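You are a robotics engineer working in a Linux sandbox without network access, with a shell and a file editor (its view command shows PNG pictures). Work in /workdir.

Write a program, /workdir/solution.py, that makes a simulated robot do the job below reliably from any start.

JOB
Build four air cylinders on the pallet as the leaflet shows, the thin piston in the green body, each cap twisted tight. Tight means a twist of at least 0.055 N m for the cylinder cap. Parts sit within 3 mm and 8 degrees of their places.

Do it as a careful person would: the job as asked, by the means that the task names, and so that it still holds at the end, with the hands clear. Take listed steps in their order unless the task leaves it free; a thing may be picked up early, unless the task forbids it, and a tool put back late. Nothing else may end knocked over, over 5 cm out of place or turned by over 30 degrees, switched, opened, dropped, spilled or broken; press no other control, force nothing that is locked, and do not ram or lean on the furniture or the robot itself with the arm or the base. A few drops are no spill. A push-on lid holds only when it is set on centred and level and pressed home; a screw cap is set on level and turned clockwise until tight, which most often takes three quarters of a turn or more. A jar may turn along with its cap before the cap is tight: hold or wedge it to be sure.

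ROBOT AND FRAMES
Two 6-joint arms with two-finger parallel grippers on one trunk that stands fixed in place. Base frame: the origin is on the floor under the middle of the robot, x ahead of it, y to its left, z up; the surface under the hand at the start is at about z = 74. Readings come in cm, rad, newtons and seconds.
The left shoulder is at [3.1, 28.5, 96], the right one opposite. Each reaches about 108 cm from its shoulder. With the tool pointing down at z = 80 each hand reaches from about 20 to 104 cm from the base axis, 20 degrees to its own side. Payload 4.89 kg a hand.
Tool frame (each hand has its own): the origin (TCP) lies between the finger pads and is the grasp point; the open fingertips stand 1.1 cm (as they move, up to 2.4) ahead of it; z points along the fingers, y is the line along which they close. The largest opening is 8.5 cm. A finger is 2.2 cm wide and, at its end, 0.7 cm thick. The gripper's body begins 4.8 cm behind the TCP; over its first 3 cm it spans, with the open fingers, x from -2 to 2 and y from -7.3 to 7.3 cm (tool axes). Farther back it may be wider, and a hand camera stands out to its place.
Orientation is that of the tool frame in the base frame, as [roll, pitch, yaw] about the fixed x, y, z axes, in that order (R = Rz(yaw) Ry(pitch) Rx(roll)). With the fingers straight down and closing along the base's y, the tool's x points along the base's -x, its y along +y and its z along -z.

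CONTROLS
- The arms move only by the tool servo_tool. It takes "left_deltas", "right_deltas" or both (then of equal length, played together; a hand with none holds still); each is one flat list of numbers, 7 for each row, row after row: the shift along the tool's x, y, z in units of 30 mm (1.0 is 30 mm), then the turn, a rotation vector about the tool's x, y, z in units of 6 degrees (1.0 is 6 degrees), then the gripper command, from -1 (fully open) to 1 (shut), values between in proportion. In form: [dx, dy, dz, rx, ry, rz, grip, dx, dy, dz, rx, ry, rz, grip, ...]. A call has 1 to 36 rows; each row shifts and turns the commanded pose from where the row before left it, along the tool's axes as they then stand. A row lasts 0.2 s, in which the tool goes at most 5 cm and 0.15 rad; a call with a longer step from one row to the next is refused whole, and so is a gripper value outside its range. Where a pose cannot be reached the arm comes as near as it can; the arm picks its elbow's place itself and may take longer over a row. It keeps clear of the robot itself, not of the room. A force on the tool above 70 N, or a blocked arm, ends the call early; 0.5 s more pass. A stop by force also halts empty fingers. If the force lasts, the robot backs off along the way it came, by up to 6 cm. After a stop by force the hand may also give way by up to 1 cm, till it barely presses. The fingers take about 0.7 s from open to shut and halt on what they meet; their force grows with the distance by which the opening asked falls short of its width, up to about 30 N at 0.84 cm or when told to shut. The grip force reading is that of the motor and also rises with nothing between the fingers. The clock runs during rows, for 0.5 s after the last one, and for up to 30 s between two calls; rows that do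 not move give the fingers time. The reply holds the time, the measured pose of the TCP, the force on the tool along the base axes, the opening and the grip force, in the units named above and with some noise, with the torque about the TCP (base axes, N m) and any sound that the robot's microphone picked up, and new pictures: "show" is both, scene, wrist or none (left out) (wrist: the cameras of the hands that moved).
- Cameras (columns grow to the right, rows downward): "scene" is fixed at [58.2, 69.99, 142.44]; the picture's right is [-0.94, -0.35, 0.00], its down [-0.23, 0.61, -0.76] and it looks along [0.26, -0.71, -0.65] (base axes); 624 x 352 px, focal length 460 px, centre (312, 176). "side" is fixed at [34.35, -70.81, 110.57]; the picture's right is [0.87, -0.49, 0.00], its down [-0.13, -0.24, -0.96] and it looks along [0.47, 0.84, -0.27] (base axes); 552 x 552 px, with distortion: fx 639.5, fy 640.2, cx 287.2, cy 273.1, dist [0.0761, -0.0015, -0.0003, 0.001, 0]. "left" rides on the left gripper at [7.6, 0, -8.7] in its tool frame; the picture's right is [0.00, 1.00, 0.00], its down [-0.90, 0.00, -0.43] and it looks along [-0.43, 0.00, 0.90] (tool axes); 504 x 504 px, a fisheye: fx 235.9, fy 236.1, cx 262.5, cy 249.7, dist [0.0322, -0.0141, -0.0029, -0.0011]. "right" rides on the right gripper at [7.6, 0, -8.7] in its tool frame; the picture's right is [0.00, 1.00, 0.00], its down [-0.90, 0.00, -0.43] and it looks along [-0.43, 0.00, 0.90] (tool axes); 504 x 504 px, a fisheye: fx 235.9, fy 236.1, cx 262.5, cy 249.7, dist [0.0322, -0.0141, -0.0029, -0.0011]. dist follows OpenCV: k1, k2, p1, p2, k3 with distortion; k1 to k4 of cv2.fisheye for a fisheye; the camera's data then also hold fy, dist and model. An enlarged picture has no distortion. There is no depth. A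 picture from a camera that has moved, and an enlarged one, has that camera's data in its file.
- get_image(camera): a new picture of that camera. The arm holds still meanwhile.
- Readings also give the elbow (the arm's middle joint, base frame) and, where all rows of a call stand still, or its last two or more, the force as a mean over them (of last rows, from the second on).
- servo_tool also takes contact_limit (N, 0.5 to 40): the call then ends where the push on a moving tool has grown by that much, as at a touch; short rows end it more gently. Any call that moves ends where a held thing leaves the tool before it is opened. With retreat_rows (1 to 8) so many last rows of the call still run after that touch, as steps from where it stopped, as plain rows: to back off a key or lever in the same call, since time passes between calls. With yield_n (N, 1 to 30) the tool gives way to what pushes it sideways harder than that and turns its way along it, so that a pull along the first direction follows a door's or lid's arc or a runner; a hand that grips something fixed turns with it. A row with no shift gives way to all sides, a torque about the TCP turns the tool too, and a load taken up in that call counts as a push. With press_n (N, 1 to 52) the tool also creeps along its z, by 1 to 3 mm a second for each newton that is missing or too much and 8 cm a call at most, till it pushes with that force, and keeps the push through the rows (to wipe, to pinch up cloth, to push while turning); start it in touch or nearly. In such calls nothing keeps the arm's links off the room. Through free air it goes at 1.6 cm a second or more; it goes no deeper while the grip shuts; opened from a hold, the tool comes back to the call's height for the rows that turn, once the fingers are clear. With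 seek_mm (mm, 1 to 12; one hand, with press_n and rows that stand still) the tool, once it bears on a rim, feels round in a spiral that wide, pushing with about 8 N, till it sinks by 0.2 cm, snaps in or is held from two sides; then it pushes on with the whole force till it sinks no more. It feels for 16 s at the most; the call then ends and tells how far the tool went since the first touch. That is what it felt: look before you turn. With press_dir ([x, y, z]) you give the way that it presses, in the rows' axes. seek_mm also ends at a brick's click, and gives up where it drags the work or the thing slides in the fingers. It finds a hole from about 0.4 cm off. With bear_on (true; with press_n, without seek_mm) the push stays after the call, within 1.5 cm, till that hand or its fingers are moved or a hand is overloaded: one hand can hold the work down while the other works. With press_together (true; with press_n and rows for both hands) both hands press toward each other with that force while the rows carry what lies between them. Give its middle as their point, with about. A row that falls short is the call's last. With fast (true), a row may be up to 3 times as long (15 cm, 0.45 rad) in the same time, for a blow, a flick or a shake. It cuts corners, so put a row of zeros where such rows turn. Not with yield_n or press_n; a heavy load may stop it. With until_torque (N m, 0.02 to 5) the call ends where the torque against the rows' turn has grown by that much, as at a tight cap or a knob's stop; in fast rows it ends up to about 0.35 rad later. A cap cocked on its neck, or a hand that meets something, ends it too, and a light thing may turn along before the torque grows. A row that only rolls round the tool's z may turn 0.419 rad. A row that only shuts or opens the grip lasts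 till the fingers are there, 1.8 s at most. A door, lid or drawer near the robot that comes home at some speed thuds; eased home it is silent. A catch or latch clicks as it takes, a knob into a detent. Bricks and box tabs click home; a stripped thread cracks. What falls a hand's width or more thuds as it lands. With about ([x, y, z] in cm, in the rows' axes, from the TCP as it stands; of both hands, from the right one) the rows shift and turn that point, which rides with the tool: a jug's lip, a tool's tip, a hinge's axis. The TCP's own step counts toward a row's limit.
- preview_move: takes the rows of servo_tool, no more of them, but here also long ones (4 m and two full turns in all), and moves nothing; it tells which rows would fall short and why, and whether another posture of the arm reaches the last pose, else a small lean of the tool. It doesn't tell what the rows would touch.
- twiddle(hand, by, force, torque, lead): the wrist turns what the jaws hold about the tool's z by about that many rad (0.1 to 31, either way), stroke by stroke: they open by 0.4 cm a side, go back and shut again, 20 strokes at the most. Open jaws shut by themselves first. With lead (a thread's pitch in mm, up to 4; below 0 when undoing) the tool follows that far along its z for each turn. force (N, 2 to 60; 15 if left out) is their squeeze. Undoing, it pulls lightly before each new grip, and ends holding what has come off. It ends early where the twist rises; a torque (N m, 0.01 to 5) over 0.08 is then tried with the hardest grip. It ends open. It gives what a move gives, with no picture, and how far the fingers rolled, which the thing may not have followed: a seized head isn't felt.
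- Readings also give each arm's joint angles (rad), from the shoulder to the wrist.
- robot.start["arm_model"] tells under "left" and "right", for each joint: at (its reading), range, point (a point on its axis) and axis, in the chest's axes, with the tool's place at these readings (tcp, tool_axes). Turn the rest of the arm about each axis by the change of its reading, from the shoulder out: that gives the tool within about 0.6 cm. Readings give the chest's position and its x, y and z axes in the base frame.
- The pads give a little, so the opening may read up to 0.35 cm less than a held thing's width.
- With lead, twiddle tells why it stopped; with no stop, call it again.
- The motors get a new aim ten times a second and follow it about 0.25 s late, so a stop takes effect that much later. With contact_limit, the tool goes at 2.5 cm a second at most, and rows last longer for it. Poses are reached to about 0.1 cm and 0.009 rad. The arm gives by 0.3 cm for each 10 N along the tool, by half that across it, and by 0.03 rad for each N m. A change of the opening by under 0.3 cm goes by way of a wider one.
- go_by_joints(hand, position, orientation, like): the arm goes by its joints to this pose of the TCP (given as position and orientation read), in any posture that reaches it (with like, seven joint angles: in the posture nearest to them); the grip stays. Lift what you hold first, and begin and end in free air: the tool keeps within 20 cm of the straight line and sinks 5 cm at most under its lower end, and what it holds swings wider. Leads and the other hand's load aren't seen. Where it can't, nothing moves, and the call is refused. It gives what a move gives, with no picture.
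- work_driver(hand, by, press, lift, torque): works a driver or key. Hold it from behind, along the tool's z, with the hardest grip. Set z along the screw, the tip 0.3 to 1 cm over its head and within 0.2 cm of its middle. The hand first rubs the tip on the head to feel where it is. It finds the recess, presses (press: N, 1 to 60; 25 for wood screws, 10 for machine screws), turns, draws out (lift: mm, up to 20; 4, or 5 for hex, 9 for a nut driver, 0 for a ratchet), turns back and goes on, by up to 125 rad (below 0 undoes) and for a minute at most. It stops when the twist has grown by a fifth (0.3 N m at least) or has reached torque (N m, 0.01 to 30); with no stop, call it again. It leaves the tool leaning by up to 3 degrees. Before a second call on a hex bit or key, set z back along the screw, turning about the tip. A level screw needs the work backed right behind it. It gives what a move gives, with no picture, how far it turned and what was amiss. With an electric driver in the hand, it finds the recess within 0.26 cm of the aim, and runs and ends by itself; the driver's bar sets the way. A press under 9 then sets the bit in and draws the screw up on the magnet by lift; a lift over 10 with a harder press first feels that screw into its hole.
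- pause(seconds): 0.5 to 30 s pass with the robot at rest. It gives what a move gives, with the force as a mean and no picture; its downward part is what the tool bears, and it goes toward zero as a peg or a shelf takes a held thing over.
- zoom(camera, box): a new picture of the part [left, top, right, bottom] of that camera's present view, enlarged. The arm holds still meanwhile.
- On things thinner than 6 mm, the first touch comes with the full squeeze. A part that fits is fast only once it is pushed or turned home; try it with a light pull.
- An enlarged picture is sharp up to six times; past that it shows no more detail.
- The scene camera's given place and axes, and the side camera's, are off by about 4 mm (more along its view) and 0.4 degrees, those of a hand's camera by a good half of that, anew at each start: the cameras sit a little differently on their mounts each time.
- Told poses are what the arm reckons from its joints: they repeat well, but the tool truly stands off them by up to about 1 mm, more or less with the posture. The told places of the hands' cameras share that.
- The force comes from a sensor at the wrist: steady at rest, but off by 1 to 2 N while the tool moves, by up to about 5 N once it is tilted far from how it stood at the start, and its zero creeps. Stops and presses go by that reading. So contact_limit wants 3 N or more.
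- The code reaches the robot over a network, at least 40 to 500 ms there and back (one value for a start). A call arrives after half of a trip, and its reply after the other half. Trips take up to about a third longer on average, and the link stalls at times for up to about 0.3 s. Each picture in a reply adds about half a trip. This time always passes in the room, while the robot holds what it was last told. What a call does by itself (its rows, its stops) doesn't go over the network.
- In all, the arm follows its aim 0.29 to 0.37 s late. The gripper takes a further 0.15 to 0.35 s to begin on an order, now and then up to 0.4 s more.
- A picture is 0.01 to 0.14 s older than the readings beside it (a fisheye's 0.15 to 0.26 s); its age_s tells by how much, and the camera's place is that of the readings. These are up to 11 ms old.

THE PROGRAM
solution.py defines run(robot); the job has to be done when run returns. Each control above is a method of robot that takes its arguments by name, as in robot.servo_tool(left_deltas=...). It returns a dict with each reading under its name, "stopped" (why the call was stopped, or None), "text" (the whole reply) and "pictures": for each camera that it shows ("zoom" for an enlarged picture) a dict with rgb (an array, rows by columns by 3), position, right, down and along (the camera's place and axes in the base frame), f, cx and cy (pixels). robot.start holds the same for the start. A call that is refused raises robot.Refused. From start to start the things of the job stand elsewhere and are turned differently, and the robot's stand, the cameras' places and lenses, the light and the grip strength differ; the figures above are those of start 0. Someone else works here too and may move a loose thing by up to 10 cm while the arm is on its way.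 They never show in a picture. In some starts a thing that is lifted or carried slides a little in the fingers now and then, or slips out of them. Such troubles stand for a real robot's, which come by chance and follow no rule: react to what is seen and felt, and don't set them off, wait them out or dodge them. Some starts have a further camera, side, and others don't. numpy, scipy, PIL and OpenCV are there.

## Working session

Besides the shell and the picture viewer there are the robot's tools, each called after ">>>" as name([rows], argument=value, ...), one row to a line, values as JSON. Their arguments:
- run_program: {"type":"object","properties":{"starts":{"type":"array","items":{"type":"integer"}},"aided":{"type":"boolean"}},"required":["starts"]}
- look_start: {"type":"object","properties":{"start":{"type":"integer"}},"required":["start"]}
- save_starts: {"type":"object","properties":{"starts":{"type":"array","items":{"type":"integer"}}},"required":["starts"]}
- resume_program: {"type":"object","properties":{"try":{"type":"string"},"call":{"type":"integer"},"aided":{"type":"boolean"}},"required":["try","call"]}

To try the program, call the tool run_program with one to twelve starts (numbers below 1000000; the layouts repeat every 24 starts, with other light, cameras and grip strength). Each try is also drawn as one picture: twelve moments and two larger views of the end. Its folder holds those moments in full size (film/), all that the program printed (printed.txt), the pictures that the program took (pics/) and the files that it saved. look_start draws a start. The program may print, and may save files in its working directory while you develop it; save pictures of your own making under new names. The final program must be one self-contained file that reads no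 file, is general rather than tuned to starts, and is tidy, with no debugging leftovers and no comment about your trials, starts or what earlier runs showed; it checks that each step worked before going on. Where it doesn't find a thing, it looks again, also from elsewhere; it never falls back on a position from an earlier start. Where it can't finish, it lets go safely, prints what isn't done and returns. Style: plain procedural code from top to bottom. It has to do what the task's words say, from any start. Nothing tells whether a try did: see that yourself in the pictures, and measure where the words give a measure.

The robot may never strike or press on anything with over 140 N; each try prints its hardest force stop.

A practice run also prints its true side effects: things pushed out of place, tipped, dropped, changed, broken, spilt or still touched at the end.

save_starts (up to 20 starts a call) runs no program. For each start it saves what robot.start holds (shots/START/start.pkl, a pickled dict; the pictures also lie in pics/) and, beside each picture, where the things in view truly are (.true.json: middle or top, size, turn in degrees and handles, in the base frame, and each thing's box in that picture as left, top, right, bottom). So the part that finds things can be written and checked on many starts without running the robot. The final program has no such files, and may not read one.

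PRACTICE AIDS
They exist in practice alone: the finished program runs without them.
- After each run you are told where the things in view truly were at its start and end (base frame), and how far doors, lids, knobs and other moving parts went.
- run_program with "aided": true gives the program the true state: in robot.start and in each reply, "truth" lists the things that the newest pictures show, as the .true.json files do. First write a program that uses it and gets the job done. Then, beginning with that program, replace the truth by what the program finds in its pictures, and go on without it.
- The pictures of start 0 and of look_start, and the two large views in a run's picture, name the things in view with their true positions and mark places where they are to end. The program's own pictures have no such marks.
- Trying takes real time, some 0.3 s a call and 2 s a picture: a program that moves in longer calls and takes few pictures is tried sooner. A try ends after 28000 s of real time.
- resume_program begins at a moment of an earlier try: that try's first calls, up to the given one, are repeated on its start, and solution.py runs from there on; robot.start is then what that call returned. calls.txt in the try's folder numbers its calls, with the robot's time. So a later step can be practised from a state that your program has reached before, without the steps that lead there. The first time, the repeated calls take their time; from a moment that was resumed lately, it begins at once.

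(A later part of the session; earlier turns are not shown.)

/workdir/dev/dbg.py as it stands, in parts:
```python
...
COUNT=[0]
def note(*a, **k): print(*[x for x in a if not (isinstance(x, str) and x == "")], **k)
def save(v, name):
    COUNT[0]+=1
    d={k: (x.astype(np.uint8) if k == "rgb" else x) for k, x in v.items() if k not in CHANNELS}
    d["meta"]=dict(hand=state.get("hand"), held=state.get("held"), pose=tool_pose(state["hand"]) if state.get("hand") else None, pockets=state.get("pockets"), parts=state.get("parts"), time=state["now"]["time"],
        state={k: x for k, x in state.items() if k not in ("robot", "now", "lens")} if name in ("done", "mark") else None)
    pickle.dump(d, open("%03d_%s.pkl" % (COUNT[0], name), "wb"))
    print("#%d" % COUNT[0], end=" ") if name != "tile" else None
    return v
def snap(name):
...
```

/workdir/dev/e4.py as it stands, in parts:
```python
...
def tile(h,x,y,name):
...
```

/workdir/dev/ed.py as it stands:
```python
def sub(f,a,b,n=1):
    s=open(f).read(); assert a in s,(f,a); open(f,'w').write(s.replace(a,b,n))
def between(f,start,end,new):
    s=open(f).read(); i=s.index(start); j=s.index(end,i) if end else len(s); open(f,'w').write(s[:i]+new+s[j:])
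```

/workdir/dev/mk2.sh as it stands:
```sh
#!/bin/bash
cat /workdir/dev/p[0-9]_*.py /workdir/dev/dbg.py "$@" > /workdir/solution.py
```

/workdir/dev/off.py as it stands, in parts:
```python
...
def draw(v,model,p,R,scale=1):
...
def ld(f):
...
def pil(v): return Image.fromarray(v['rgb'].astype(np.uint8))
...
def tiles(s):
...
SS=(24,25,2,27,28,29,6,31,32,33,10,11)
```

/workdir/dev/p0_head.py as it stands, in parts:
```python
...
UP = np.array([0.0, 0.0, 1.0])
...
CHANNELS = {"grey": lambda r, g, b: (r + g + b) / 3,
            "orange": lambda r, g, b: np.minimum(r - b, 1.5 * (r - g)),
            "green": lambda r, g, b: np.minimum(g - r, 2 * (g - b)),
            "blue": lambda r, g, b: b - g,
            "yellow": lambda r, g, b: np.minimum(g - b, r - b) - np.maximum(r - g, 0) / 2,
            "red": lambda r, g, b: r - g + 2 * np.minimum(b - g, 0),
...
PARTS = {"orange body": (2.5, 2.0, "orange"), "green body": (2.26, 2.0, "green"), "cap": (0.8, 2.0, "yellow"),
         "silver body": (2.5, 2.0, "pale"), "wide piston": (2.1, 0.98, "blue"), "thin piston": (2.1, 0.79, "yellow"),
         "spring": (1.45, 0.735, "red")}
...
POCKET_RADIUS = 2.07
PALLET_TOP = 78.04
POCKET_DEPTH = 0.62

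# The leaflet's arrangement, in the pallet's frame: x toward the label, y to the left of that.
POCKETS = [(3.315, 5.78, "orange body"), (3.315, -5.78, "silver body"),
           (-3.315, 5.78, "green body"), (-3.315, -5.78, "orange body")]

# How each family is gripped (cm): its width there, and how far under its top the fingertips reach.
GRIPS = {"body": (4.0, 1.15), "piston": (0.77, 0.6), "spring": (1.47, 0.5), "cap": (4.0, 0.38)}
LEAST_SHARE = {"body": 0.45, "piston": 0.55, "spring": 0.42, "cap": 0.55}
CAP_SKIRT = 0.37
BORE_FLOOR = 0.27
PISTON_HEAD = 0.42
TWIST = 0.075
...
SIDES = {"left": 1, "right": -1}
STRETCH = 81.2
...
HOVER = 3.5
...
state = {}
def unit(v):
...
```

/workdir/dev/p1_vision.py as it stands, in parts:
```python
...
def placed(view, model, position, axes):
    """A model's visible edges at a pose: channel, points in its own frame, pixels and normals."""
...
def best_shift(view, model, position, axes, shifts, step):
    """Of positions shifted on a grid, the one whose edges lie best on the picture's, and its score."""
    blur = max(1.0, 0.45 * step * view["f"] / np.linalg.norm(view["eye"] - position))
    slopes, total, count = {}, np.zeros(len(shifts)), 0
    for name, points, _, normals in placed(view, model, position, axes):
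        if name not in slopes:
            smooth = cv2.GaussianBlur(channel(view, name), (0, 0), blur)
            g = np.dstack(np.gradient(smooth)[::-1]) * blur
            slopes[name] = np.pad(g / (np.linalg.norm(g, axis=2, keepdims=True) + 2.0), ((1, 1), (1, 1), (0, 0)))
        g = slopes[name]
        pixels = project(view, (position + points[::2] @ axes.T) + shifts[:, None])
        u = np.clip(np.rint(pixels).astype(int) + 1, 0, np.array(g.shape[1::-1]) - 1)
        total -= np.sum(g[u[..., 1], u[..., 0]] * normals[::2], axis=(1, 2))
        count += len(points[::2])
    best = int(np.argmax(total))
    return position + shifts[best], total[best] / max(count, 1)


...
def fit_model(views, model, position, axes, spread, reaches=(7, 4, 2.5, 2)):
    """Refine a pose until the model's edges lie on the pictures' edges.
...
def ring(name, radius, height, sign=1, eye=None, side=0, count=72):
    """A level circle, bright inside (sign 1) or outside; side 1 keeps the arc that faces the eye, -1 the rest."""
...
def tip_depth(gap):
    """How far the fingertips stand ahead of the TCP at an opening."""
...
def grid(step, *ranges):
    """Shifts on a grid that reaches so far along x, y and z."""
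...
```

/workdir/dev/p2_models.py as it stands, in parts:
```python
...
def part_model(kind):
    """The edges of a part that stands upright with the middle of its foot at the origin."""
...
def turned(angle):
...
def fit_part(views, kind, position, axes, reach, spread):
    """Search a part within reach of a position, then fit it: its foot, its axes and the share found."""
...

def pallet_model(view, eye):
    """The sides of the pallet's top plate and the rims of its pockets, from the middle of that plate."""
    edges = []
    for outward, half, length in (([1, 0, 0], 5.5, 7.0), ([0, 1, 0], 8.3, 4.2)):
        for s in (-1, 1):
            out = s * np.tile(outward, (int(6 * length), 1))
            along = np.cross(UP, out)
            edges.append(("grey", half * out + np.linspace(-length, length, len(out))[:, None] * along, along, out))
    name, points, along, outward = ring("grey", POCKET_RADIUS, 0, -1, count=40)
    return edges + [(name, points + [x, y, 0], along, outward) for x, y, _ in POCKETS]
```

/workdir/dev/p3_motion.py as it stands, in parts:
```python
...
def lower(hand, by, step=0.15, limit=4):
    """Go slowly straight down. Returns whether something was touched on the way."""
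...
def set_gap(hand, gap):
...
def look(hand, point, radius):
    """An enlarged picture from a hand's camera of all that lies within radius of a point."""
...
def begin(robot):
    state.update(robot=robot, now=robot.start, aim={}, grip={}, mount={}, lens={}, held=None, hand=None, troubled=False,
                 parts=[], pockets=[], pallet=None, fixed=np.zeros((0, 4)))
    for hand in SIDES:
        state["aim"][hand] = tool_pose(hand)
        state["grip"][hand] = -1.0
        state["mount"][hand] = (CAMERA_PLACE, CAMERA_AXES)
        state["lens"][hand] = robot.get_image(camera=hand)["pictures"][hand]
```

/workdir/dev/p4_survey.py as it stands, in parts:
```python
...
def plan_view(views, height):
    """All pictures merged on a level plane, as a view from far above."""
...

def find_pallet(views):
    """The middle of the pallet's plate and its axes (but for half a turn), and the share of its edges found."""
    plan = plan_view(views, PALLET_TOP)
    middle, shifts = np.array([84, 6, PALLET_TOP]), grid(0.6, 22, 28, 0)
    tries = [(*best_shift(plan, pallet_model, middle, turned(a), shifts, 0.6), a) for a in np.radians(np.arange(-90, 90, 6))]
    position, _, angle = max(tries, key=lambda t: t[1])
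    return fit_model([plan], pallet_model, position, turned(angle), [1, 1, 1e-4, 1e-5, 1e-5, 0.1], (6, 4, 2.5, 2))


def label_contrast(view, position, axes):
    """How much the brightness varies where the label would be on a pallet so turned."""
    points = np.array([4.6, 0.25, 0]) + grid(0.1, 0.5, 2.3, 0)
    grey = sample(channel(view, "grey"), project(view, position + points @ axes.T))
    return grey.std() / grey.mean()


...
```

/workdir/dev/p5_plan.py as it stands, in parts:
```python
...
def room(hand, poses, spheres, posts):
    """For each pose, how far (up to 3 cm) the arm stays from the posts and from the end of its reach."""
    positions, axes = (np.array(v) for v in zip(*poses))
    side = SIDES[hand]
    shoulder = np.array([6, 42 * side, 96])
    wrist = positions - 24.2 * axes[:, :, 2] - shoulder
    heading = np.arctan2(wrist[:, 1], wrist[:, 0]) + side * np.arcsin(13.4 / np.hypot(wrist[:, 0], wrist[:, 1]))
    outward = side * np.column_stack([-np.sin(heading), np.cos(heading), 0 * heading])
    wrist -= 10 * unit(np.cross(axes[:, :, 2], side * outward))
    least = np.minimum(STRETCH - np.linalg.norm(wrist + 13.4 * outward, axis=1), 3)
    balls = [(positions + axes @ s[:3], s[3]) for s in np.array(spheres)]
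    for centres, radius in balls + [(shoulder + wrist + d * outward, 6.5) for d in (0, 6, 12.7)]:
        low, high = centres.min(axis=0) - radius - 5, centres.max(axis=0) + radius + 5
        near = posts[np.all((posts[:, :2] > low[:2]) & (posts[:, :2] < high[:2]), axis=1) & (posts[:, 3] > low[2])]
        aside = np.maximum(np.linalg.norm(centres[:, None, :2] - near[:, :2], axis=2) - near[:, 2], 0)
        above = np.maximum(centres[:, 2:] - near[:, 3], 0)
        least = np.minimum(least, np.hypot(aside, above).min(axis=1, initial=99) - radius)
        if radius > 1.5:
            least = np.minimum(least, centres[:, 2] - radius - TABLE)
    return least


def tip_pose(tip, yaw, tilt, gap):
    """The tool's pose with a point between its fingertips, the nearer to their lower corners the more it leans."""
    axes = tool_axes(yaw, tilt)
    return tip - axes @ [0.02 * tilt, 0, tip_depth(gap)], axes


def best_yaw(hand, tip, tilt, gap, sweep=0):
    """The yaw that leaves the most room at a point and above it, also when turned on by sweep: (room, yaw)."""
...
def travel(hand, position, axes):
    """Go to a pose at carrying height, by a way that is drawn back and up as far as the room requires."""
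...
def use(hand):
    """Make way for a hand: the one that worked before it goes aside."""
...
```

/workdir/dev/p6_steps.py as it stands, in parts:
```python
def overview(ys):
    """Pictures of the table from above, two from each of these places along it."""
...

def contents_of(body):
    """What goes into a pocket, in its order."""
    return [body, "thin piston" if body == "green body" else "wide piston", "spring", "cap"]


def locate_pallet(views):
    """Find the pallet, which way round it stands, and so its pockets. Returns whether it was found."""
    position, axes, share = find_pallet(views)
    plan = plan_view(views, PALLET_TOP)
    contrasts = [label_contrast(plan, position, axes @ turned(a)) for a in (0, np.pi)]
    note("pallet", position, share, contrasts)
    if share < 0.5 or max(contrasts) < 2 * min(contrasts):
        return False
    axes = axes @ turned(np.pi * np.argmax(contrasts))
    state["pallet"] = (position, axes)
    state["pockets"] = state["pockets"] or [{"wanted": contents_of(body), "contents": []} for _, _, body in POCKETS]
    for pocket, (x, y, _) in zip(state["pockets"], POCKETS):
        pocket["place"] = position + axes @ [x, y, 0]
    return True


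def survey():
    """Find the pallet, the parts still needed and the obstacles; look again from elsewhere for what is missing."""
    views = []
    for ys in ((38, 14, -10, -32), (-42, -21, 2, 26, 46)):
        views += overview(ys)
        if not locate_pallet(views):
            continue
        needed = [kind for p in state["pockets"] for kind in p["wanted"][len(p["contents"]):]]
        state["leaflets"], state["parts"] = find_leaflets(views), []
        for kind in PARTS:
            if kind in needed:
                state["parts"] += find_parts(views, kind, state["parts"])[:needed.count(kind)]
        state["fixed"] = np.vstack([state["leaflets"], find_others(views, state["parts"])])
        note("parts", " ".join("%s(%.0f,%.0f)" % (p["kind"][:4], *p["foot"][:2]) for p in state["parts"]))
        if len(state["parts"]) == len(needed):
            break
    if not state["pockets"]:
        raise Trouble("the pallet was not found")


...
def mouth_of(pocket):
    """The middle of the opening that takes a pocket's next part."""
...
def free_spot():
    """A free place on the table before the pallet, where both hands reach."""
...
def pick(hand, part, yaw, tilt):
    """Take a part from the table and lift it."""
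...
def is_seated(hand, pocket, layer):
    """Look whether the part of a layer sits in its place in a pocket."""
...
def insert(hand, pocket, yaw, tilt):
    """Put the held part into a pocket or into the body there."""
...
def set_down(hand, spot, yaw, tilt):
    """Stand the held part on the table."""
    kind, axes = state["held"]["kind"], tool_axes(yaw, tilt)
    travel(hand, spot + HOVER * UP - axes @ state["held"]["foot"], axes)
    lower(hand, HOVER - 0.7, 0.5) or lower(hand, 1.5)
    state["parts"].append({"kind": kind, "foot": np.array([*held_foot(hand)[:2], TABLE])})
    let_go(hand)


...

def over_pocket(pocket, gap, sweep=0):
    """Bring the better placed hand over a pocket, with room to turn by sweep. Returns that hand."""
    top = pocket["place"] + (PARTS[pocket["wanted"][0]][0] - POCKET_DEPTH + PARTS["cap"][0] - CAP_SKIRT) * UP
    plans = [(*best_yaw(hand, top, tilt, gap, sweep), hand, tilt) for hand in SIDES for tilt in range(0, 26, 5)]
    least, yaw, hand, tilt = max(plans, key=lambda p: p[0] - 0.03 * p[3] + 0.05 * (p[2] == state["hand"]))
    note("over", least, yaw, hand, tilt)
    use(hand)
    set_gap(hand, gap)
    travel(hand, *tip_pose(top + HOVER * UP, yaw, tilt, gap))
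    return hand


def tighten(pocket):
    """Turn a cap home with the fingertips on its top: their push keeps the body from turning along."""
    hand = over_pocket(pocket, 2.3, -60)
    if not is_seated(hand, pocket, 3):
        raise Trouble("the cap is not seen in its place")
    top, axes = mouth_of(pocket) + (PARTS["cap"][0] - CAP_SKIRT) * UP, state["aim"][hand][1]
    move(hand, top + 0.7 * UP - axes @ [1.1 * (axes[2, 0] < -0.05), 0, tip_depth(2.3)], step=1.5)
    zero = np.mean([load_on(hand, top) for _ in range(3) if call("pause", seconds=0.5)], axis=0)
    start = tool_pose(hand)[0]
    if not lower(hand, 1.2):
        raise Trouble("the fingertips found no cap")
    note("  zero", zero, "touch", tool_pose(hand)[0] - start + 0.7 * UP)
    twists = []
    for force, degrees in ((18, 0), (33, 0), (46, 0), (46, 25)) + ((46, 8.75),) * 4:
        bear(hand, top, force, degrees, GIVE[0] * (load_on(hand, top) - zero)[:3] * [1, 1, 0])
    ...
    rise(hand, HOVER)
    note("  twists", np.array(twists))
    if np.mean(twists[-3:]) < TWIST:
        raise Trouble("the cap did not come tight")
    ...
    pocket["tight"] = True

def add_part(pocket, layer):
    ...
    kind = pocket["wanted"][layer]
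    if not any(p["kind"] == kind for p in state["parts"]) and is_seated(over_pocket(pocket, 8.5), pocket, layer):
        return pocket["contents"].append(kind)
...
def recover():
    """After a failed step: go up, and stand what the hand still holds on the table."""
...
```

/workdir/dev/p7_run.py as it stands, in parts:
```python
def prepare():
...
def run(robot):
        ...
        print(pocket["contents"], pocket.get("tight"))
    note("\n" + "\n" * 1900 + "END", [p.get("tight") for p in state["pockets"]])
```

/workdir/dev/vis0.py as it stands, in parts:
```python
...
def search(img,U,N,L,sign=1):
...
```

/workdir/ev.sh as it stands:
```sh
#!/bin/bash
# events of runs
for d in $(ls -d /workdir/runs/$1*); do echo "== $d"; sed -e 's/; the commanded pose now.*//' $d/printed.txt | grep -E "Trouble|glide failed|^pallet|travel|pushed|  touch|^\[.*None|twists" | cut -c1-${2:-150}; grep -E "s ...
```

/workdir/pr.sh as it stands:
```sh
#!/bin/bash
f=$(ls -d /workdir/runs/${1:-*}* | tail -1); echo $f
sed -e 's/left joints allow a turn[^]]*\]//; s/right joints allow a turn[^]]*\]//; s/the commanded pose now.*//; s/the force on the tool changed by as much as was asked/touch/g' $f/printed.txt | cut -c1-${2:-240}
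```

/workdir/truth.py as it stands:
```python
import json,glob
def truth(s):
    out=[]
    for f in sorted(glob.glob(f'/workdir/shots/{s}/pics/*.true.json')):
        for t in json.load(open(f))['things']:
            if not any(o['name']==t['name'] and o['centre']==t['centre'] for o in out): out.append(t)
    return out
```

```bash
cd /workdir; python3 - <<'E'
import sys; sys.path.insert(0,'dev')
from ed import *
sub('dev/dbg.py','''def note(*a, **k): print(*[x for x in a if not (isinstance(x, str) and x == "")], **k)''','''LOG = open("log.txt", "w")
_print = print
def note(*a, **k): _print(*[x for x in a if not (isinstance(x, str) and x == "")], **k, file=LOG, flush=True)
def print(*a, **k): _print(*a, **k); note(*a, **k)''')
sub('dev/p7_run.py','''    note("\\n" + "\\n" * 1900 + "END", [p.get("tight") for p in state["pockets"]])\n''','')
E
sed -i 's#\$f/printed.txt#$(ls $f/log.txt $f/printed.txt 2>/dev/null | head -1)#' pr.sh; sed -i 's#\$d/printed.txt#$d/log.txt#g' ev.sh
for s in 50 52; do ./pr.sh 024_start$s 230 | grep -E -B5 -A5 "Trouble" | grep -E "ADD|glide|Trouble|^parts|twists|held|see|^#" | cut -c1-200; done; ./pr.sh 024_start52 200| grep -B14 "did not come tight" | grep -E "bear|zero|over"
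```

```text
ADD orange body [69.4 33.7] -> [77.5  7.6] room 1.5 left tilt 0.0 yaws 0 0 via None t 175.1
#24   see orange body [69.506 33.7   73.995] 0.83
#25   see orange body [69.543 33.681 73.965] 0.76
glide failed left stopped in row 11 (left hand): the held thing left the tool; the commanded pose is now the measured one [77.452  7.604 85.09 ] [73.87 19.29 87.45] [ 0.002  0.002 -0.001]  | heard: th
Trouble: the left hand did not arrive (stopped in row 11 (left hand): the held thing left the tool; the commanded pose is now the measured one).
#26 t 191.3
parts oran(70,30) cap(75,-4) cap(68,-5) cap(85,-7) cap(69,-12) wide(84,32) wide(78,41) wide(67,8) thin(71,22) spri(70,13) spri(64,5) spri(70,1) spri(62,15)
ADD orange body [69.9 30. ] -> [77.5  7.6] room 1.5 left tilt 0.0 yaws 0 0 via None t 215.8
ADD wide piston [78.2 41.2] -> [83.1 19.6] room 1.5 left tilt 0.0 yaws 45 0 via None t 279.3
#40   see wide piston [78.272 41.162 73.984] 0.97
#41   see wide piston [78.289 41.17  73.992] 0.96
glide failed left stopped in row 12 (left hand): the held thing left the tool; the commanded pose is now the measured one [83.092 19.641 87.32 ] [82.25 23.53 87.44] [ 0.001  0.002 -0.142]  | heard: th
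Trouble: the left hand did not arrive (stopped in row 12 (left hand): the held thing left the tool; the commanded pose is now the measured one).
#42 t 296.6
parts cap(75,-4) cap(68,-5) cap(85,-7) cap(69,-12) wide(84,32) wide(79,35) wide(67,8) thin(71,22) spri(70,13) spri(64,5) spri(70,1) spri(62,15)
ADD wide piston [79.4 34.8] -> [83.1 19.6] room 1.5 left tilt 0.0 yaws 0 0 via None t 320.4
  sought [-0.118 -0.119 -0.865] [-0.3  0.8  1.7] stopped in row 4 (left hand): it sank and bears again, or is held from two sides; the commanded pose is now the measured one  | the left tool went sinc
#58   seated 0.61
ADD spring [ 94.5 -16.7] -> [92.1  5.4] room 1.5 right tilt 20.0 yaws 0 30 via None t 509.5
#59   see spring [ 94.749 -15.833  74.   ] 0.00
Trouble: the spring is not where it was.
#60 t 523.6
parts cap(82,-8) cap(76,11) cap(69,-25) cap(92,-27) spri(89,-20) spri(85,-21)
ADD spring [ 88.5 -20.3] -> [92.1  5.3] room 1.5 right tilt 20.0 yaws 0 30 via None t 563.8
#85   seated [0.058 0.11  0.07 ] [ 0.1 -0.2] 0.74
ADD cap [81.5 -8. ] -> [83.7 15.7] room 1.5 left tilt 2.5 yaws 0 10 via None t 772.3
#86   see cap [81.5   -8.009 74.039] 0.81
#87   see cap [81.525 -7.982 74.021] 0.80
#88   held [0.011 0.    0.022] [ 0.1 -0.6] 0.49 gap 3.96Trouble: the cap does not sit right in the fingers.
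#89 t 793.5
  twists [ 0.013 -0.041 -0.012  0.092  0.132  0.091  0.052  0.052]
Trouble: the cap did not come tight.
#114 t 975.2
parts cap(70,-25) cap(92,-27)
ADD cap [ 69.5 -25.1] -> [91.9  5.4] room 1.5 left tilt 10.0 yaws 0 5 via None t 1053.2
#125   see cap [ 69.446 -25.114  74.035] 0.78
#126   see cap [ 69.477 -25.127  74.036] 0.75
glide failed left stopped in row 14 (left hand): the held thing left the tool; the commanded pose is now the measured one [91.784  5.385 85.82 ] [83.69 -5.78 87.64] [ 0.009 -0.001  0.033]  | heard: th
Trouble: the left hand did not arrive (stopped in row 14 (left hand): the held thing left the tool; the commanded pose is now the measured one).
#127 t 1076.0
parts cap(77,-14) cap(92,-27)
ADD cap [ 77.3 -14.5] -> [91.8  5.4] room 1.5 left tilt 10.0 yaws 0 10 via None t 1106.6
  bear 6 25 [83.76 16.2  82.2 ] [-0.9   -2.6    4.7    0.019]
over 1.5 30 left 0
  zero [-0.2    0.133  0.867  0.017] touch [ 0.   -0.01  0.1 ]
  bear 18 0 [83.85 16.13 82.74] [-1.    0.2  17.    0.03]
  bear 33 0 [83.96 16.03 82.66] [-3.4   -1.5   32.8   -0.024]
  bear 46 0 [83.97 15.98 82.65] [-4.3    0.2   46.     0.005]
  bear 46 25 [83.91 16.04 82.65] [-2.6    1.    45.3    0.109]
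  bear 46 8.75 [83.93 16.04 82.65] [-1.9    0.6   46.7    0.149]
  bear 46 8.75 [83.91 15.99 82.65] [-1.9    0.    46.1    0.108]
  bear 46 8.75 [83.91 16.06 82.65] [-2.5   -0.2   46.     0.069]
  bear 46 8.75 [83.89 16.05 82.64] [-2.     0.1   47.9    0.069]
```

```bash
cd /workdir/dev; cat > t18.py <<'E'
from off import *
ims=[]
for D,n in (('024_start52',88),):
    v=ld(glob.glob(f'/workdir/runs/{D}/{n:03d}_*.pkl')[0]); m=v['meta']; p,R=m['pose']; h=m['held']
    ft,A,s=fit_part([v],'cap',p+R@h['foot'],R@h['axes'],.2,(.15,.1,.15,.03,.03)); print(ft,s); ims.append(draw(v,part_model('cap'),ft,A))
fs=sorted(glob.glob('/workdir/runs/024_start50/*tile.pkl'))[-18:-10]
V=[ld(f) for f in fs]; pl=plan_view(V,PALLET_TOP); im=pil(pl); print(im.size); ims.append(im.crop((350,120,750,420)).resize((672,504)))
W=Image.new('RGB',(504+672,504))
for i,im in enumerate(ims): W.paste(im,(504*i,0))
W.save('/tmp/m.png')
E
python3 t18.py
```

```text
[83.682 15.676 83.582] 0.4915254237288136
(944, 544)
```

View /tmp/m.png

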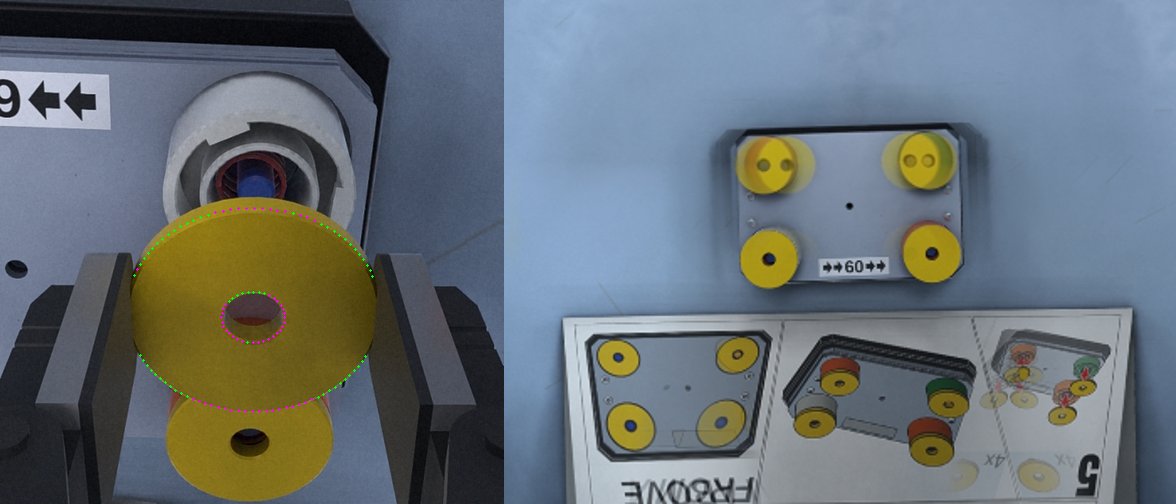

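```bash
cd /workdir; cat > dev/stats.py <<'E'
import re,sys,glob,os,numpy as np
for pat in sys.argv[1:]:
  for d in sorted(glob.glob('/workdir/runs/%s*'%pat)):
    f=d+'/log.txt' if os.path.exists(d+'/log.txt') else d+'/printed.txt'; kind=''
    for l in open(f):
        m=re.search(r'ADD ([a-z ]+) \[',l)
        if m: kind=m.group(1)
        m=re.search(r'#(\d+)\s+held \[([^\]]*)\] \[([^\]]*)\] ([\d.]+)',l)
        if m:
            o=np.array(m.group(2).split(),float); t=np.array(m.group(3).split(),float)
            if abs(o).max()>.09 or abs(t).max()>1.5 or float(m.group(4))<.53: print(d[-11:],kind,l.strip()[:120])
E
python3 dev/stats.py 021 023 024; cd dev; python3 - <<'E'
from ed import *
sub('p0_head.py','"cap": 0.55}','"cap": 0.4}')
sub('p6_steps.py','np.mean(twists[-3:]) < TWIST','np.median(twists[3:]) < TWIST')
between('p2_models.py','def pallet_model',None,'''def rectangle(x, y, half_x, half_y, corner):
    """The sides of a level rectangle that is bright inside, up to so far from its corners."""
    edges = []
    for outward, half, length in (([1, 0, 0], half_x, half_y - corner), ([0, 1, 0], half_y, half_x - corner)):
        for s in (-1, 1):
            out = s * np.tile(outward, (int(6 * length) + 2, 1))
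            along = np.cross(UP, out)
            points = [x, y, 0] + half * out + np.linspace(-length, length, len(out))[:, None] * along
            edges.append(("grey", points, along, out))
    return edges


def pallet_model(view, eye):
    """The pallet's top plate with its label, its middle hole and its empty pockets, from the middle of that plate."""
    name, points, along, outward = ring("grey", POCKET_RADIUS, 0, -1, count=40)
    rims = [(name, points + [*p["seat"], 0], along, outward) for p in state["pockets"] if not p["contents"]]
    return rectangle(0, 0, 5.5, 8.3, 1.3) + rectangle(*LABEL, 0.1) + [ring("grey", 0.3, 0, -1, count=16)] + rims


''')
between('p4_survey.py','def find_pallet','def label_contrast','''def find_pallet(plan):
    """The middle of the pallet's plate, its axes and the share of its edges found; near its last place if known."""
    middle, axes = state["pallet"] or (np.array([84, 6, PALLET_TOP]), np.eye(3))
    shifts, most = (grid(0.4, 11, 11, 0), 48) if state["pallet"] else (grid(0.6, 15, 26, 0), 180)
    tries = [(*best_shift(plan, pallet_model, middle, axes @ turned(a), shifts, 0.5), a)
             for a in np.radians(np.arange(-most, most, 6))]
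    position, _, angle = max(tries, key=lambda t: t[1])
    return fit_model([plan], pallet_model, position, axes @ turned(angle), [1, 1, 1e-4, 1e-5, 1e-5, 0.1], (6, 4, 2.5, 2))


''')
sub('p4_survey.py','np.array([4.6, 0.25, 0]) + grid','np.array([*LABEL[:2], 0]) + grid')
sub('p0_head.py','POCKET_DEPTH = 0.62\n','POCKET_DEPTH = 0.62\nLABEL = (4.6, 0.25, 0.65, 2.6)\n')
between('p6_steps.py','def contents_of','def survey','''def locate_pallet(views):
    """Find the pallet, which way round it stands, and so its pockets. Returns whether it was found."""
    plan = plan_view(views, PALLET_TOP)
    position, axes, share = find_pallet(plan)
    contrasts = [label_contrast(plan, position, axes @ turned(a)) for a in (0, np.pi)]
    note("pallet", position, "%.2f" % share, np.round(contrasts, 2))
    if share < 0.45 or max(contrasts) < 2 * min(contrasts):
        return False
    axes = axes @ turned(np.pi * np.argmax(contrasts))
    state["pallet"] = (position, axes)
    for pocket in state["pockets"]:
        pocket["place"] = position + axes @ [*pocket["seat"], 0]
    return True


''')
sub('p6_steps.py','if not state["pockets"]:','if not state["pallet"]:')
sub('p3_motion.py','''                 parts=[], pockets=[], pallet=None, fixed=np.zeros((0, 4)))
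''','''                 parts=[], pallet=None, fixed=np.zeros((0, 4)),
                 pockets=[{"seat": seat, "wanted": wanted, "contents": []} for seat, wanted in POCKETS])
''')
between('p0_head.py','POCKETS = ','\n# How each','''POCKETS = [((3.315, 5.78), ("orange body", "wide piston", "spring", "cap")),
           ((3.315, -5.78), ("silver body", "wide piston", "spring", "cap")),
           ((-3.315, 5.78), ("green body", "thin piston", "spring", "cap")),
           ((-3.315, -5.78), ("orange body", "wide piston", "spring", "cap"))]
''')
sub('p1_vision.py','''    slopes, total, count = {}, np.zeros(len(shifts)), 0
    for name, points, _, normals in placed(view, model, position, axes):
        if name not in slopes:
''','''    blur, total, count = round(blur, 1), np.zeros(len(shifts)), 0
    for name, points, _, normals in placed(view, model, position, axes):
        if (name, blur) not in view:
''')
sub('p1_vision.py','            slopes[name] = np.pad','            view[name, blur] = np.pad')
sub('p1_vision.py','g = slopes[name]','g = view[name, blur]')
sub('dbg.py','if k not in CHANNELS}','if k not in CHANNELS and isinstance(k, str)}')
E
cat > t19.py <<'E'
from off import *
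import time
def fresh(n=0): state.update(pallet=None,pockets=[{"seat": seat, "wanted": wanted, "contents": list(wanted[:n])} for seat, wanted in POCKETS])
for s in SS:
    fresh(); t=time.time(); pl=plan_view(tiles(s),PALLET_TOP); p,A,sh=find_pallet(pl); T=[x for x in truth(s%24) if 'pallet' in x['name']][0]
    print(s,(p[:2]-T['centre'][:2]).round(2),'%.0f %.0f'%(np.degrees(np.arctan2(A[1,0],A[0,0])),T['yaw']),'%.2f'%sh,'%.1fs'%(time.time()-t),end=' | ')
print()
rng=np.random.default_rng(0)
for D,k in (('023_start48',-18),('024_start50',-18),('024_start52',-8),('023_start49',-8),('023_start51',-8)):
    fs=sorted(glob.glob(f'/workdir/runs/{D}/*tile.pkl'))[k:][:8]; V=[ld(f) for f in fs]; pl=plan_view(V,PALLET_TOP); P=V[0]['meta']['pockets']
    c=np.mean([q['place'] for q in P],axis=0); d=P[0]['place']+P[1]['place']-2*c; a=np.arctan2(d[1],d[0])
    for i in range(4):
        fresh(4); state['pallet']=(c+np.r_[rng.uniform(-7,7,2),0],turned(a+rng.uniform(-.5,.5))); p,A,sh=find_pallet(pl); print((p-c)[:2].round(2),'%.1f %.2f'%(np.degrees(np.arctan2(A[1,0],A[0,0])-a),sh),end=' | ')
    print()
E
python3 t19.py
```

```text
024_start50 spring #83   held [-0.129 -0.001  0.018] [ 0.6 -0. ] 0.77 gap 1.47  mouth [-0.268 -0.261  0.005] 0.94
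024_start52 spring #72   held [0.133 0.054 0.043] [-0.7 -0.1] 0.68 gap 1.48  mouth [-0.042 -0.039 -0.018] 0.72
024_start52 cap #88   held [0.011 0.    0.022] [ 0.1 -0.6] 0.49 gap 3.96Trouble: the cap does not sit right in the fingers.
24 [-0.08  0.04] -3 -3 0.99 3.4s | 25 [-0.08 -0.15] 177 -3 0.87 3.1s | 2 [ 0.05 -0.02] -177 3 0.88 3.3s | 27 [0.06 0.08] 179 -1 0.85 3.2s | 28 [0.09 0.01] -172 -172 0.90 3.1s | 29 [-0.05 -0.04] -175 5 0.85 2.9s | 6 [-0.13  0.09] -4 -4 0.95 3.0s | 31 [-0.04  0.01] 180 0 0.84 3.1s | 32 [-0.11  0.06] -180 0 0.83 3.5s | 33 [0.02 0.12] -179 1 0.85 3.3s | 10 [0.02 0.  ] -1 179 0.83 3.0s | 11 [-0.06 -0.01] -2 -2 0.86 3.3s | 
[-0.04 -0.  ] -0.3 0.83 | [-0.04 -0.  ] -0.2 0.83 | [-0.04  0.  ] -0.3 0.83 | [-0.04 -0.  ] -0.2 0.83 | 
[ 0.12 -0.23] -0.4 0.80 | [ 0.12 -0.23] -0.4 0.80 | [ 0.12 -0.23] -0.6 0.81 | [ 0.12 -0.22] -0.6 0.82 | 
[ 0.24 -0.  ] -1.0 0.71 | [ 0.24 -0.  ] -1.1 0.72 | [0.24 0.  ] -1.1 0.72 | [ 0.24 -0.  ] -0.8 0.72 | 
[ 0.04 -0.05] -0.6 0.83 | [ 0.03 -0.05] -0.6 0.83 | [ 0.03 -0.05] -0.7 0.83 | [ 0.03 -0.05] -0.6 0.83 | 
[ 0.06 -0.09] -0.4 0.90 | [ 0.06 -0.09] -0.4 0.90 | [ 0.06 -0.09] -0.4 0.90 | [ 0.06 -0.09] -0.4 0.90 | 
```

```bash
cd /workdir
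cd dev; python3 - <<'E'
from ed import *
sub('p4_survey.py','else (grid(0.6, 15, 26, 0), 180)','else (grid(0.6, 15, 26, 0), 90)')
sub('p5_plan.py','''    wrist -= 10 * unit(np.cross(axes[:, :, 2], side * outward))
    least = np.minimum(STRETCH - np.linalg.norm(wrist + 13.4 * outward, axis=1), 3)
''','''    across = np.cross(axes[:, :, 2], side * outward)
    wrist -= 10 * unit(across)
    roll = np.arccos(np.clip(-np.sum(unit(across) * axes[:, :, 0], axis=1), -1, 1))
    least = np.min([STRETCH - np.linalg.norm(wrist + 13.4 * outward, axis=1), 20 * (3.0 - roll),
                    20 * (np.linalg.norm(across, axis=1) - 0.3)], axis=0, initial=3)
''')
sub('p5_plan.py','from the end of its reach','from the limits of its joints')
sub('p5_plan.py','[0.02 * tilt, 0, tip_depth(gap)]','[np.clip(0.02 * tilt, -0.9, 0.9), 0, tip_depth(gap)]')
between('p6_steps.py','def over_pocket','def tighten','''def hover(point, gap, sweep=0):
    """Bring the better placed hand over a point, with room to turn by sweep. Returns that hand."""
    plans = [(*best_yaw(hand, point, tilt, gap, sweep), hand, tilt) for hand in SIDES for tilt in range(0, 36, 5)]
    least, yaw, hand, tilt = max(plans, key=lambda p: p[0] - 0.03 * p[3] + 0.2 * (p[2] == state["hand"]))
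    note("hover", point.round(1), "%.1f" % least, yaw, hand, tilt)
    use(hand)
    set_gap(hand, gap)
    travel(hand, *tip_pose(point + HOVER * UP, yaw, tilt, gap))
    return hand


''')
sub('p6_steps.py','hand = over_pocket(pocket, 2.3, -60)','hand = hover(mouth_of(pocket) + CAP_RISE * UP, 2.3, -60)')
sub('p6_steps.py','mouth_of(pocket) + (PARTS["cap"][0] - CAP_SKIRT) * UP, state','mouth_of(pocket) + CAP_RISE * UP, state')
sub('p6_steps.py','is_seated(over_pocket(pocket, 8.5), pocket, layer)','is_seated(hover(mouth_of(pocket), 8.5), pocket, layer)')
sub('p0_head.py','CAP_SKIRT = 0.37\n','CAP_SKIRT = 0.37\nCAP_RISE = 0.43\n')
sub('p6_steps.py','    lower(hand, HOVER - 0.7, 0.5) or lower(hand, 1.5)\n','    lower(hand, HOVER + 1)\n')
E
cat > e17.py <<'E'
def topple(kind, t0, t1, spot, yaw_pick=None):
    part=max((p for p in state['parts'] if p['kind']==kind and not p.get('down')),key=lambda p:-p['foot'][0])
    plans=[(*best_yaw(h,spot+UP,t1,5.2),h,best_yaw(h,part['foot']+UP,t0,2*PARTS[kind][1]+1.2)) for h in SIDES]
    least,yaw,h,(l0,y0)=max(plans,key=lambda p:min(p[0],p[3][0]))
    note('TOPPLE',kind,part['foot'],spot,least,yaw,h,l0,y0)
    use(h); pick(h,part,y0,t0); set_down(h,spot,yaw,t1); state['parts'][-1]['down']=True
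    note(' joints',state['now'][h+'_joint angles'] if h+'_joint angles' in state['now'] else list(state['now'].keys()))
def run(robot):
    begin(robot); prepare()
    for kind,t0,t1,spot in (('wide piston',25,-65,None),('spring',20,-65,None),('thin piston',25,-65,None),('orange body',20,-65,None),('cap',35,-68,None),('spring',20,-65,'pal'),('wide piston',25,-65,'pal2'),('silver body',20,-65,None)):
        p,A=state['pallet']
        s=free_spot() if spot is None else p+A@[[-3.5,0,0],[3,-1,0]][spot=='pal2']
        try: topple(kind,t0,t1,s)
        except Trouble as t: print(t); recover()
    down=[p for p in state['parts'] if p.get('down')]
    overview((38,14,-10,-32)); overview((-42,-21,2,26,46))
    for p in down:
        place=p['foot'].copy()
        for a in (-7,7):
            h=hover(place+[0,a,6],8.5); v=look(h,place+UP,7); v['truth']=robot.get_image(camera=h).get('truth'); v['kind']=p['kind']; v['place']=place; save(v,'stray')
    save(look(h,place,7),'mark'); snap('end')
E
./mk2.sh e17.py
```

```text
(no output)
```

>>> run_program(starts=[49,53], aided=true)

```text
start 49: the program crashed; ended at 158 s after 76 calls; force stops 1, the hardest at 338 N; side effects: ac pallet is still touched; pressed on lab blue with the arm or base; picture: runs/025_start49/film.png
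truly, at the start (base frame, cm): assembly pallet middle [85.7, 10.6, 76.0], turned -3.0 degrees; wide-bore cylinder body middle [75.2, 32.5, 75.2], turned -64.0 degrees; wide piston middle [85.9, 31.2, 75.0], turned -42.0 degrees; coil spring middle [67.6, 13.2, 74.7], turned 140.0 degrees; narrow-bore cylinder body middle [93.5, 33.9, 75.1], turned 77.0 degrees; thin piston middle [63.6, 14.1, 75.0], turned -126.0 degrees; coil spring middle [91.7, -10.4, 74.7], turned 96.0 degrees; wide-bore cylinder body middle [81.6, 24.6, 75.2], turned 54.0 degrees; wide piston middle [65.1, 3.0, 75.0], turned 25.0 degrees; coil spring middle [68.5, 25.6, 74.7], turned 67.0 degrees; wide-bore cylinder body middle [67.1, 35.1, 75.2], turned -53.0 degrees; wide piston middle [73.3, 5.9, 75.0], turned 46.0 degrees; coil spring middle [83.5, -11.1, 74.7], turned 8.0 degrees; cylinder cap middle [73.6, 25.6, 74.4], turned 82.0 degrees; cylinder cap middle [70.2, -7.0, 74.4], turned -175.0 degrees; cylinder cap middle [88.2, -17.9, 74.4], turned -131.0 degrees
truly, at the end (base frame, cm): assembly pallet middle [89.7, 14.5, 76.0], turned 1.0 degrees; wide-bore cylinder body middle [75.2, 32.5, 75.2], turned -64.0 degrees; wide piston middle [88.1, 33.5, 75.0], turned -44.0 degrees; coil spring middle [71.0, 12.5, 74.7], turned 144.0 degrees; narrow-bore cylinder body middle [93.5, 33.9, 75.1], turned 77.0 degrees; thin piston middle [63.6, 14.1, 75.0], turned -126.0 degrees; coil spring middle [91.7, -10.4, 74.7], turned 96.0 degrees; wide-bore cylinder body middle [85.8, 32.1, 76.0], turned 46.0 degrees; wide piston middle [74.1, -1.7, 74.7], turned 5.0 degrees; coil spring middle [68.5, 25.6, 74.7], turned 67.0 degrees; wide-bore cylinder body middle [67.1, 35.1, 75.2], turned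 -53.0 degrees; wide piston middle [82.6, 11.8, 75.0], turned -25.0 degrees; coil spring middle [83.5, -11.1, 74.7], turned 8.0 degrees; cylinder cap middle [73.6, 25.6, 74.4], turned 82.0 degrees; cylinder cap middle [71.3, -7.8, 74.4], turned -171.0 degrees; cylinder cap middle [88.2, -17.9, 74.4], turned -131.0 degrees
#9 #10 the left hand did not arrive (out of reach)
the left hand did not arrive (out of reach)
the left hand did not arrive (out of reach)
the left hand did not arrive (out of reach)
the left hand did not arrive (out of reach)
the left hand did not arrive (out of reach)
#11 #12 Traceback (most recent call last):
  File "<frozen runpy>", line 203, in _run_module_as_main
  File "<frozen runpy>", line 88, in _run_code
  File "solution.py", line 1114, in run
    overview((38,14,-10,-32)); overview((-42,-21,2,26,46))
    ~~~~~~~~^^^^^^^^^^^^^^^^^
  File "solution.py", line 696, in overview
    travel(hand, np.array([76, y, 114]) - axes @ CAMERA_PLACE, axes)
    ~~~~~~^^^^^^^^^^^^^^^^^^^^^^^^^^^^^^^^^^^^^^^^^^^^^^^^^^^^^^^^^^
  File "solution.py", line 674, in travel
    glide(hand, poses)
    ~~~~~^^^^^^^^^^^^^
  File "solution.py", line 386, in glide
    raise Trouble(f"the {hand} hand did not arrive ({stopped or 'out of reach'})")
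<run_path>.Trouble: the left hand did not arrive (stopped in row 2 (left hand): the arm was blocked (forearm on something outside); the commanded pose is now the measured one)

start 53: the program ran to its end; ended at 311 s after 167 calls; force stops 0; side effects: none; picture: runs/025_start53/film.png
truly, at the start (base frame, cm): assembly pallet middle [80.9, 2.9, 76.0], turned 5.0 degrees; wide-bore cylinder body middle [70.4, 19.1, 75.2], turned -63.0 degrees; wide piston middle [80.8, 16.1, 75.0], turned 73.0 degrees; coil spring middle [68.1, -23.4, 74.7], turned 111.0 degrees; narrow-bore cylinder body middle [62.2, 26.2, 75.1], turned -82.0 degrees; thin piston middle [77.6, -12.1, 75.0], turned -112.0 degrees; coil spring middle [69.6, 13.2, 74.7], turned -32.0 degrees; wide-bore cylinder body middle [75.2, 31.0, 75.2], turned 93.0 degrees; wide piston middle [84.4, 26.9, 75.0], turned -3.0 degrees; coil spring middle [60.0, 3.8, 74.7], turned 152.0 degrees; wide-bore cylinder body middle [77.4, 23.6, 75.2], turned 131.0 degrees; wide piston middle [66.0, 33.0, 75.0], turned -137.0 degrees; coil spring middle [71.2, -9.0, 74.7], turned 157.0 degrees; cylinder cap middle [61.8, -11.2, 74.4], turned 119.0 degrees; cylinder cap middle [96.8, -24.2, 74.4], turned 53.0 degrees; cylinder cap middle [63.4, 19.9, 74.4], turned -171.0 degrees
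truly, at the end (base frame, cm): assembly pallet middle [80.9, 2.9, 76.0], turned 5.0 degrees; wide-bore cylinder body middle [70.1, -4.6, 76.0], turned 155.0 degrees; wide piston middle [83.2, 0.4, 78.8], turned -57.0 degrees; coil spring middle [68.1, -23.4, 74.7], turned 111.0 degrees; narrow-bore cylinder body middle [62.2, 26.2, 75.1], turned -82.0 degrees; thin piston middle [70.4, -17.3, 74.6], turned -121.0 degrees; coil spring middle [69.6, 13.2, 74.7], turned -32.0 degrees; wide-bore cylinder body middle [75.2, 31.0, 75.2], turned 93.0 degrees; wide piston middle [84.4, 26.9, 75.0], turned -3.0 degrees; coil spring middle [66.9, 6.1, 74.8], turned -5.0 degrees; wide-bore cylinder body middle [77.4, 23.6, 75.2], turned 131.0 degrees; wide piston middle [65.8, -2.0, 74.7], turned -121.0 degrees; coil spring middle [71.2, -9.0, 74.7], turned 157.0 degrees; cylinder cap middle [61.8, -11.2, 74.4], turned 119.0 degrees; cylinder cap middle [96.8, -24.2, 74.4], turned 53.0 degrees; cylinder cap middle [63.4, 19.9, 74.4], turned -171.0 degrees
#9 #10 #11 #12 #13 #14 #15 #16 the left hand did not arrive (out of reach)
the left hand did not arrive (out of reach)
#17 #18 the left hand did not arrive (out of reach)
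#37 #38 #39 #40 #41 #42 #43 #44 #45 #46 #47
```

```bash
cd /workdir; for s in 49 53; do ./pr.sh 025_start$s 420 | grep -E "TOPPLE|glide|joints|travel" | cut -c1-400; done; grep -m2 "glide failed" runs/025_start49/log.txt | cut -c1-900
```

```text
TOPPLE wide piston [65.04   2.931 74.   ] [74.65  -0.467 74.   ] 1.5 -110 left 1.5 0
 joints [0.691, 1.419, 0.0, 0.328, 1.119, 2.594, -0.867]
TOPPLE spring [67.618 13.258 74.   ] [73.65  16.533 74.   ] 0.9915703683303103 -120 left 1.5 0
  travel left [67.2 13.3 80.9] ways [-8.6 -8.6 -8.7 -8.7]
glide failed left None [67.163 13.258 80.868] [73.05 -3.56 87.47] [-0.763  0.998  1.849] left hand out of reach, approached as far as the arm can: row 4 (row 4: joint 3 at its end (1 is at the shoulder); short by 0.4 cm and 0.07 rad) | 
TOPPLE thin piston [63.552 14.051 74.   ] [73.65  16.533 74.   ] 0.9915703683303103 -120 left 1.5 0
  travel left [63.  14.1 81.4] ways [-6.6 -6.7 -6.7 -6.8]
glide failed left None [62.979 14.051 81.411] [72.78 -3.22 87.52] [-0.681  1.064  1.874] left hand out of reach, approached as far as the arm can: row 2 (row 2: joint 3 at its end (1 is at the shoulder); short by 0.9 cm and 0.105 rad) | 
TOPPLE orange body [67.142 35.077 74.   ] [73.65  16.533 74.   ] 0.9915703683303103 -120 left 1.5 60
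  travel left [66.9 34.7 81.1] ways [-6.8 -6.9 -6.9 -6.8]
glide failed left None [66.945 34.736 81.101] [69.82 -2.22 95.44] [-1.106  0.293  2.68 ] 
TOPPLE cap [70.219 -6.994 74.   ] [73.65  16.533 74.   ] 0.7270829702985941 -120 left 1.5 0
  travel left [69.5 -7.  80.2] ways [-14.8 -14.8 -14.9 -15.6]
glide failed left None [69.502 -6.994 80.165] [69.79 -2.13 95.3 ] [-0.512  1.208  1.901] left hand out of reach, approached as far as the arm can: row 2 (row 2: joint 3 at its end (1 is at the shoulder); short by 0.7 cm and 0.122 rad) | 
TOPPLE spring [67.618 13.258 74.   ] [82.154 10.703 78.04 ] 1.5 -105 left 1.5 0
  travel left [67.2 13.3 80.9] ways [-7.6 -7.6 -7.7 -8.5]
glide failed left None [67.163 13.258 80.868] [69.73 -1.93 95.27] [-0.724  1.034  1.753] left hand out of reach, approached as far as the arm can: row 2 (row 2: joint 3 at its end (1 is at the shoulder); short by 1.0 cm and 0.122 rad) | 
TOPPLE wide piston [73.36   5.862 74.   ] [88.598  9.39  78.04 ] 1.5 -115 left 1.5 0
  travel left [72.8  5.9 81.4] ways [-11.8 -11.9 -11.9 -11.6]
glide failed left None [72.787  5.862 81.411] [69.66 -1.86 95.46] [-0.651  1.094  1.797] left hand out of reach, approached as far as the arm can: row 2 (row 2: joint 3 at its end (1 is at the shoulder); short by 0.5 cm and 0.122 rad) | 
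TOPPLE silver body [81.543 24.537 74.   ] [73.65  16.533 74.   ] 0.9915703683303103 -120 left 1.5 -70
  travel left [81.4 24.9 81.1] ways [-0.4 -0.5 -0.5 -0.6]
 joints [0.529, 0.977, 0.0, 1.433, 2.395, 2.704, -1.559]
  travel left [ 84.3  38.  106. ] ways [-14.4 -14.3  -7.9  -4.8]
glide failed left stopped in row 2 (left hand): the arm was blocked (forearm on something outside); the commanded pose is now the measured one [ 84.329  38.    105.995] [92.49 15.04 85.57] [-1.455 -0.106  0.685] left hand out of reach, approached as far as the arm can: row 1 (row 1: joint 5 at its end (1 is at the shoulder); short by 2.6 cm and 0.0 rad) |  | the left forearm leant on something, up
TOPPLE wide piston [65.974 32.913 74.   ] [65.874 -0.16  74.   ] 1.5 -90 right 1.5 40
 joints [0.044, 0.867, 0.0, 1.791, 2.758, 0.438, 1.676]
TOPPLE spring [60.056  3.793 74.   ] [66.874  6.84  74.   ] 1.1057701778169395 -90 left 1.5 0
 joints [0.627, 1.283, 0.0, 0.56, 0.946, 2.395, -0.534]
TOPPLE thin piston [ 77.531 -12.179  74.   ] [ 68.874 -16.16   74.   ] 1.1907080017377307 -35 right 1.5 0
  travel right [ 72.1 -18.4  78.1] ways [0.2 0.2 0.1 0.1]
 joints [-0.03, 1.286, 0.0, 0.527, 0.756, 1.047, 0.274]
TOPPLE orange body [70.361 19.091 74.   ] [70.874 -3.16  74.   ] 0.9880498793634593 -115 left 1.5 5
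 joints [0.747, 1.267, 0.0, 0.635, 1.328, 2.613, -0.92]
TOPPLE cap [ 61.857 -11.193  74.   ] [69.874 24.84  74.   ] 1.0181167596352765 -105 left 1.5 0
  travel left [ 61.1 -11.2  80.2] ways [-13.2 -13.3 -13.3 -14.6]
glide failed left None [ 61.14  -11.193  80.165] [68.69 -6.75 87.51] [-0.53   1.157  1.977] left hand out of reach, approached as far as the arm can: row 5 (row 5: joint 3 at its end (1 is at the shoulder); short by 0.5 cm and 0.105 rad) | 
TOPPLE spring [ 68.059 -23.485  74.   ] [77.389  2.515 78.04 ] 1.5 -110 left 1.5 -15
  travel left [ 67.6 -23.4  80.9] ways [-19.4 -19.4 -19.5 -20.7]
glide failed left None [ 67.62  -23.367  80.868] [68.53 -6.63 87.47] [-0.659  1.127  1.588] left hand out of reach, approached as far as the arm can: row 2 (row 2: joint 3 at its end (1 is at the shoulder); short by 1.2 cm and 0.105 rad) | 
TOPPLE wide piston [80.788 16.112 74.   ] [83.954  2.123 78.04 ] 1.5 -120 left 1.5 -85
  travel left [80.7 16.7 81.4] ways [-0.4 -0.5 -0.5 -1.8]
 joints [0.616, 1.34, 0.0, 0.492, 1.639, 2.7, -1.36]
TOPPLE silver body [75.204 31.02  74.   ] [69.874 24.84  74.   ] 1.3373867372625154 -110 left 1.5 65
  travel left [75.  30.7 81.1] ways [-13.8 -13.8 -11.9  -7.3]
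glide failed left None [75.037 30.663 81.101] [66.53 15.59 92.69] [-1.075  0.396  2.602] 
  travel left [ 84.3  38.  106. ] ways [-6.  -6.  -3.2 -0. ]
  travel left [ 84.3   2.  106. ] ways [-0.9 -1.  -1.  -1.1]
glide failed left None [67.163 13.258 80.868] [73.05 -3.56 87.47] [-0.763  0.998  1.849] left hand out of reach, approached as far as the arm can: row 4 (row 4: joint 3 at its end (1 is at the shoulder); short by 0.4 cm and 0.07 rad) | left joints allow a turn about the tool's z of: [2.269, -3.84]
glide failed left None [62.979 14.051 81.411] [72.78 -3.22 87.52] [-0.681  1.064  1.874] left hand out of reach, approached as far as the arm can: row 2 (row 2: joint 3 at its end (1 is at the shoulder); short by 0.9 cm and 0.105 rad) | left joints allow a turn about the tool's z of: [2.269, -3.84]
```

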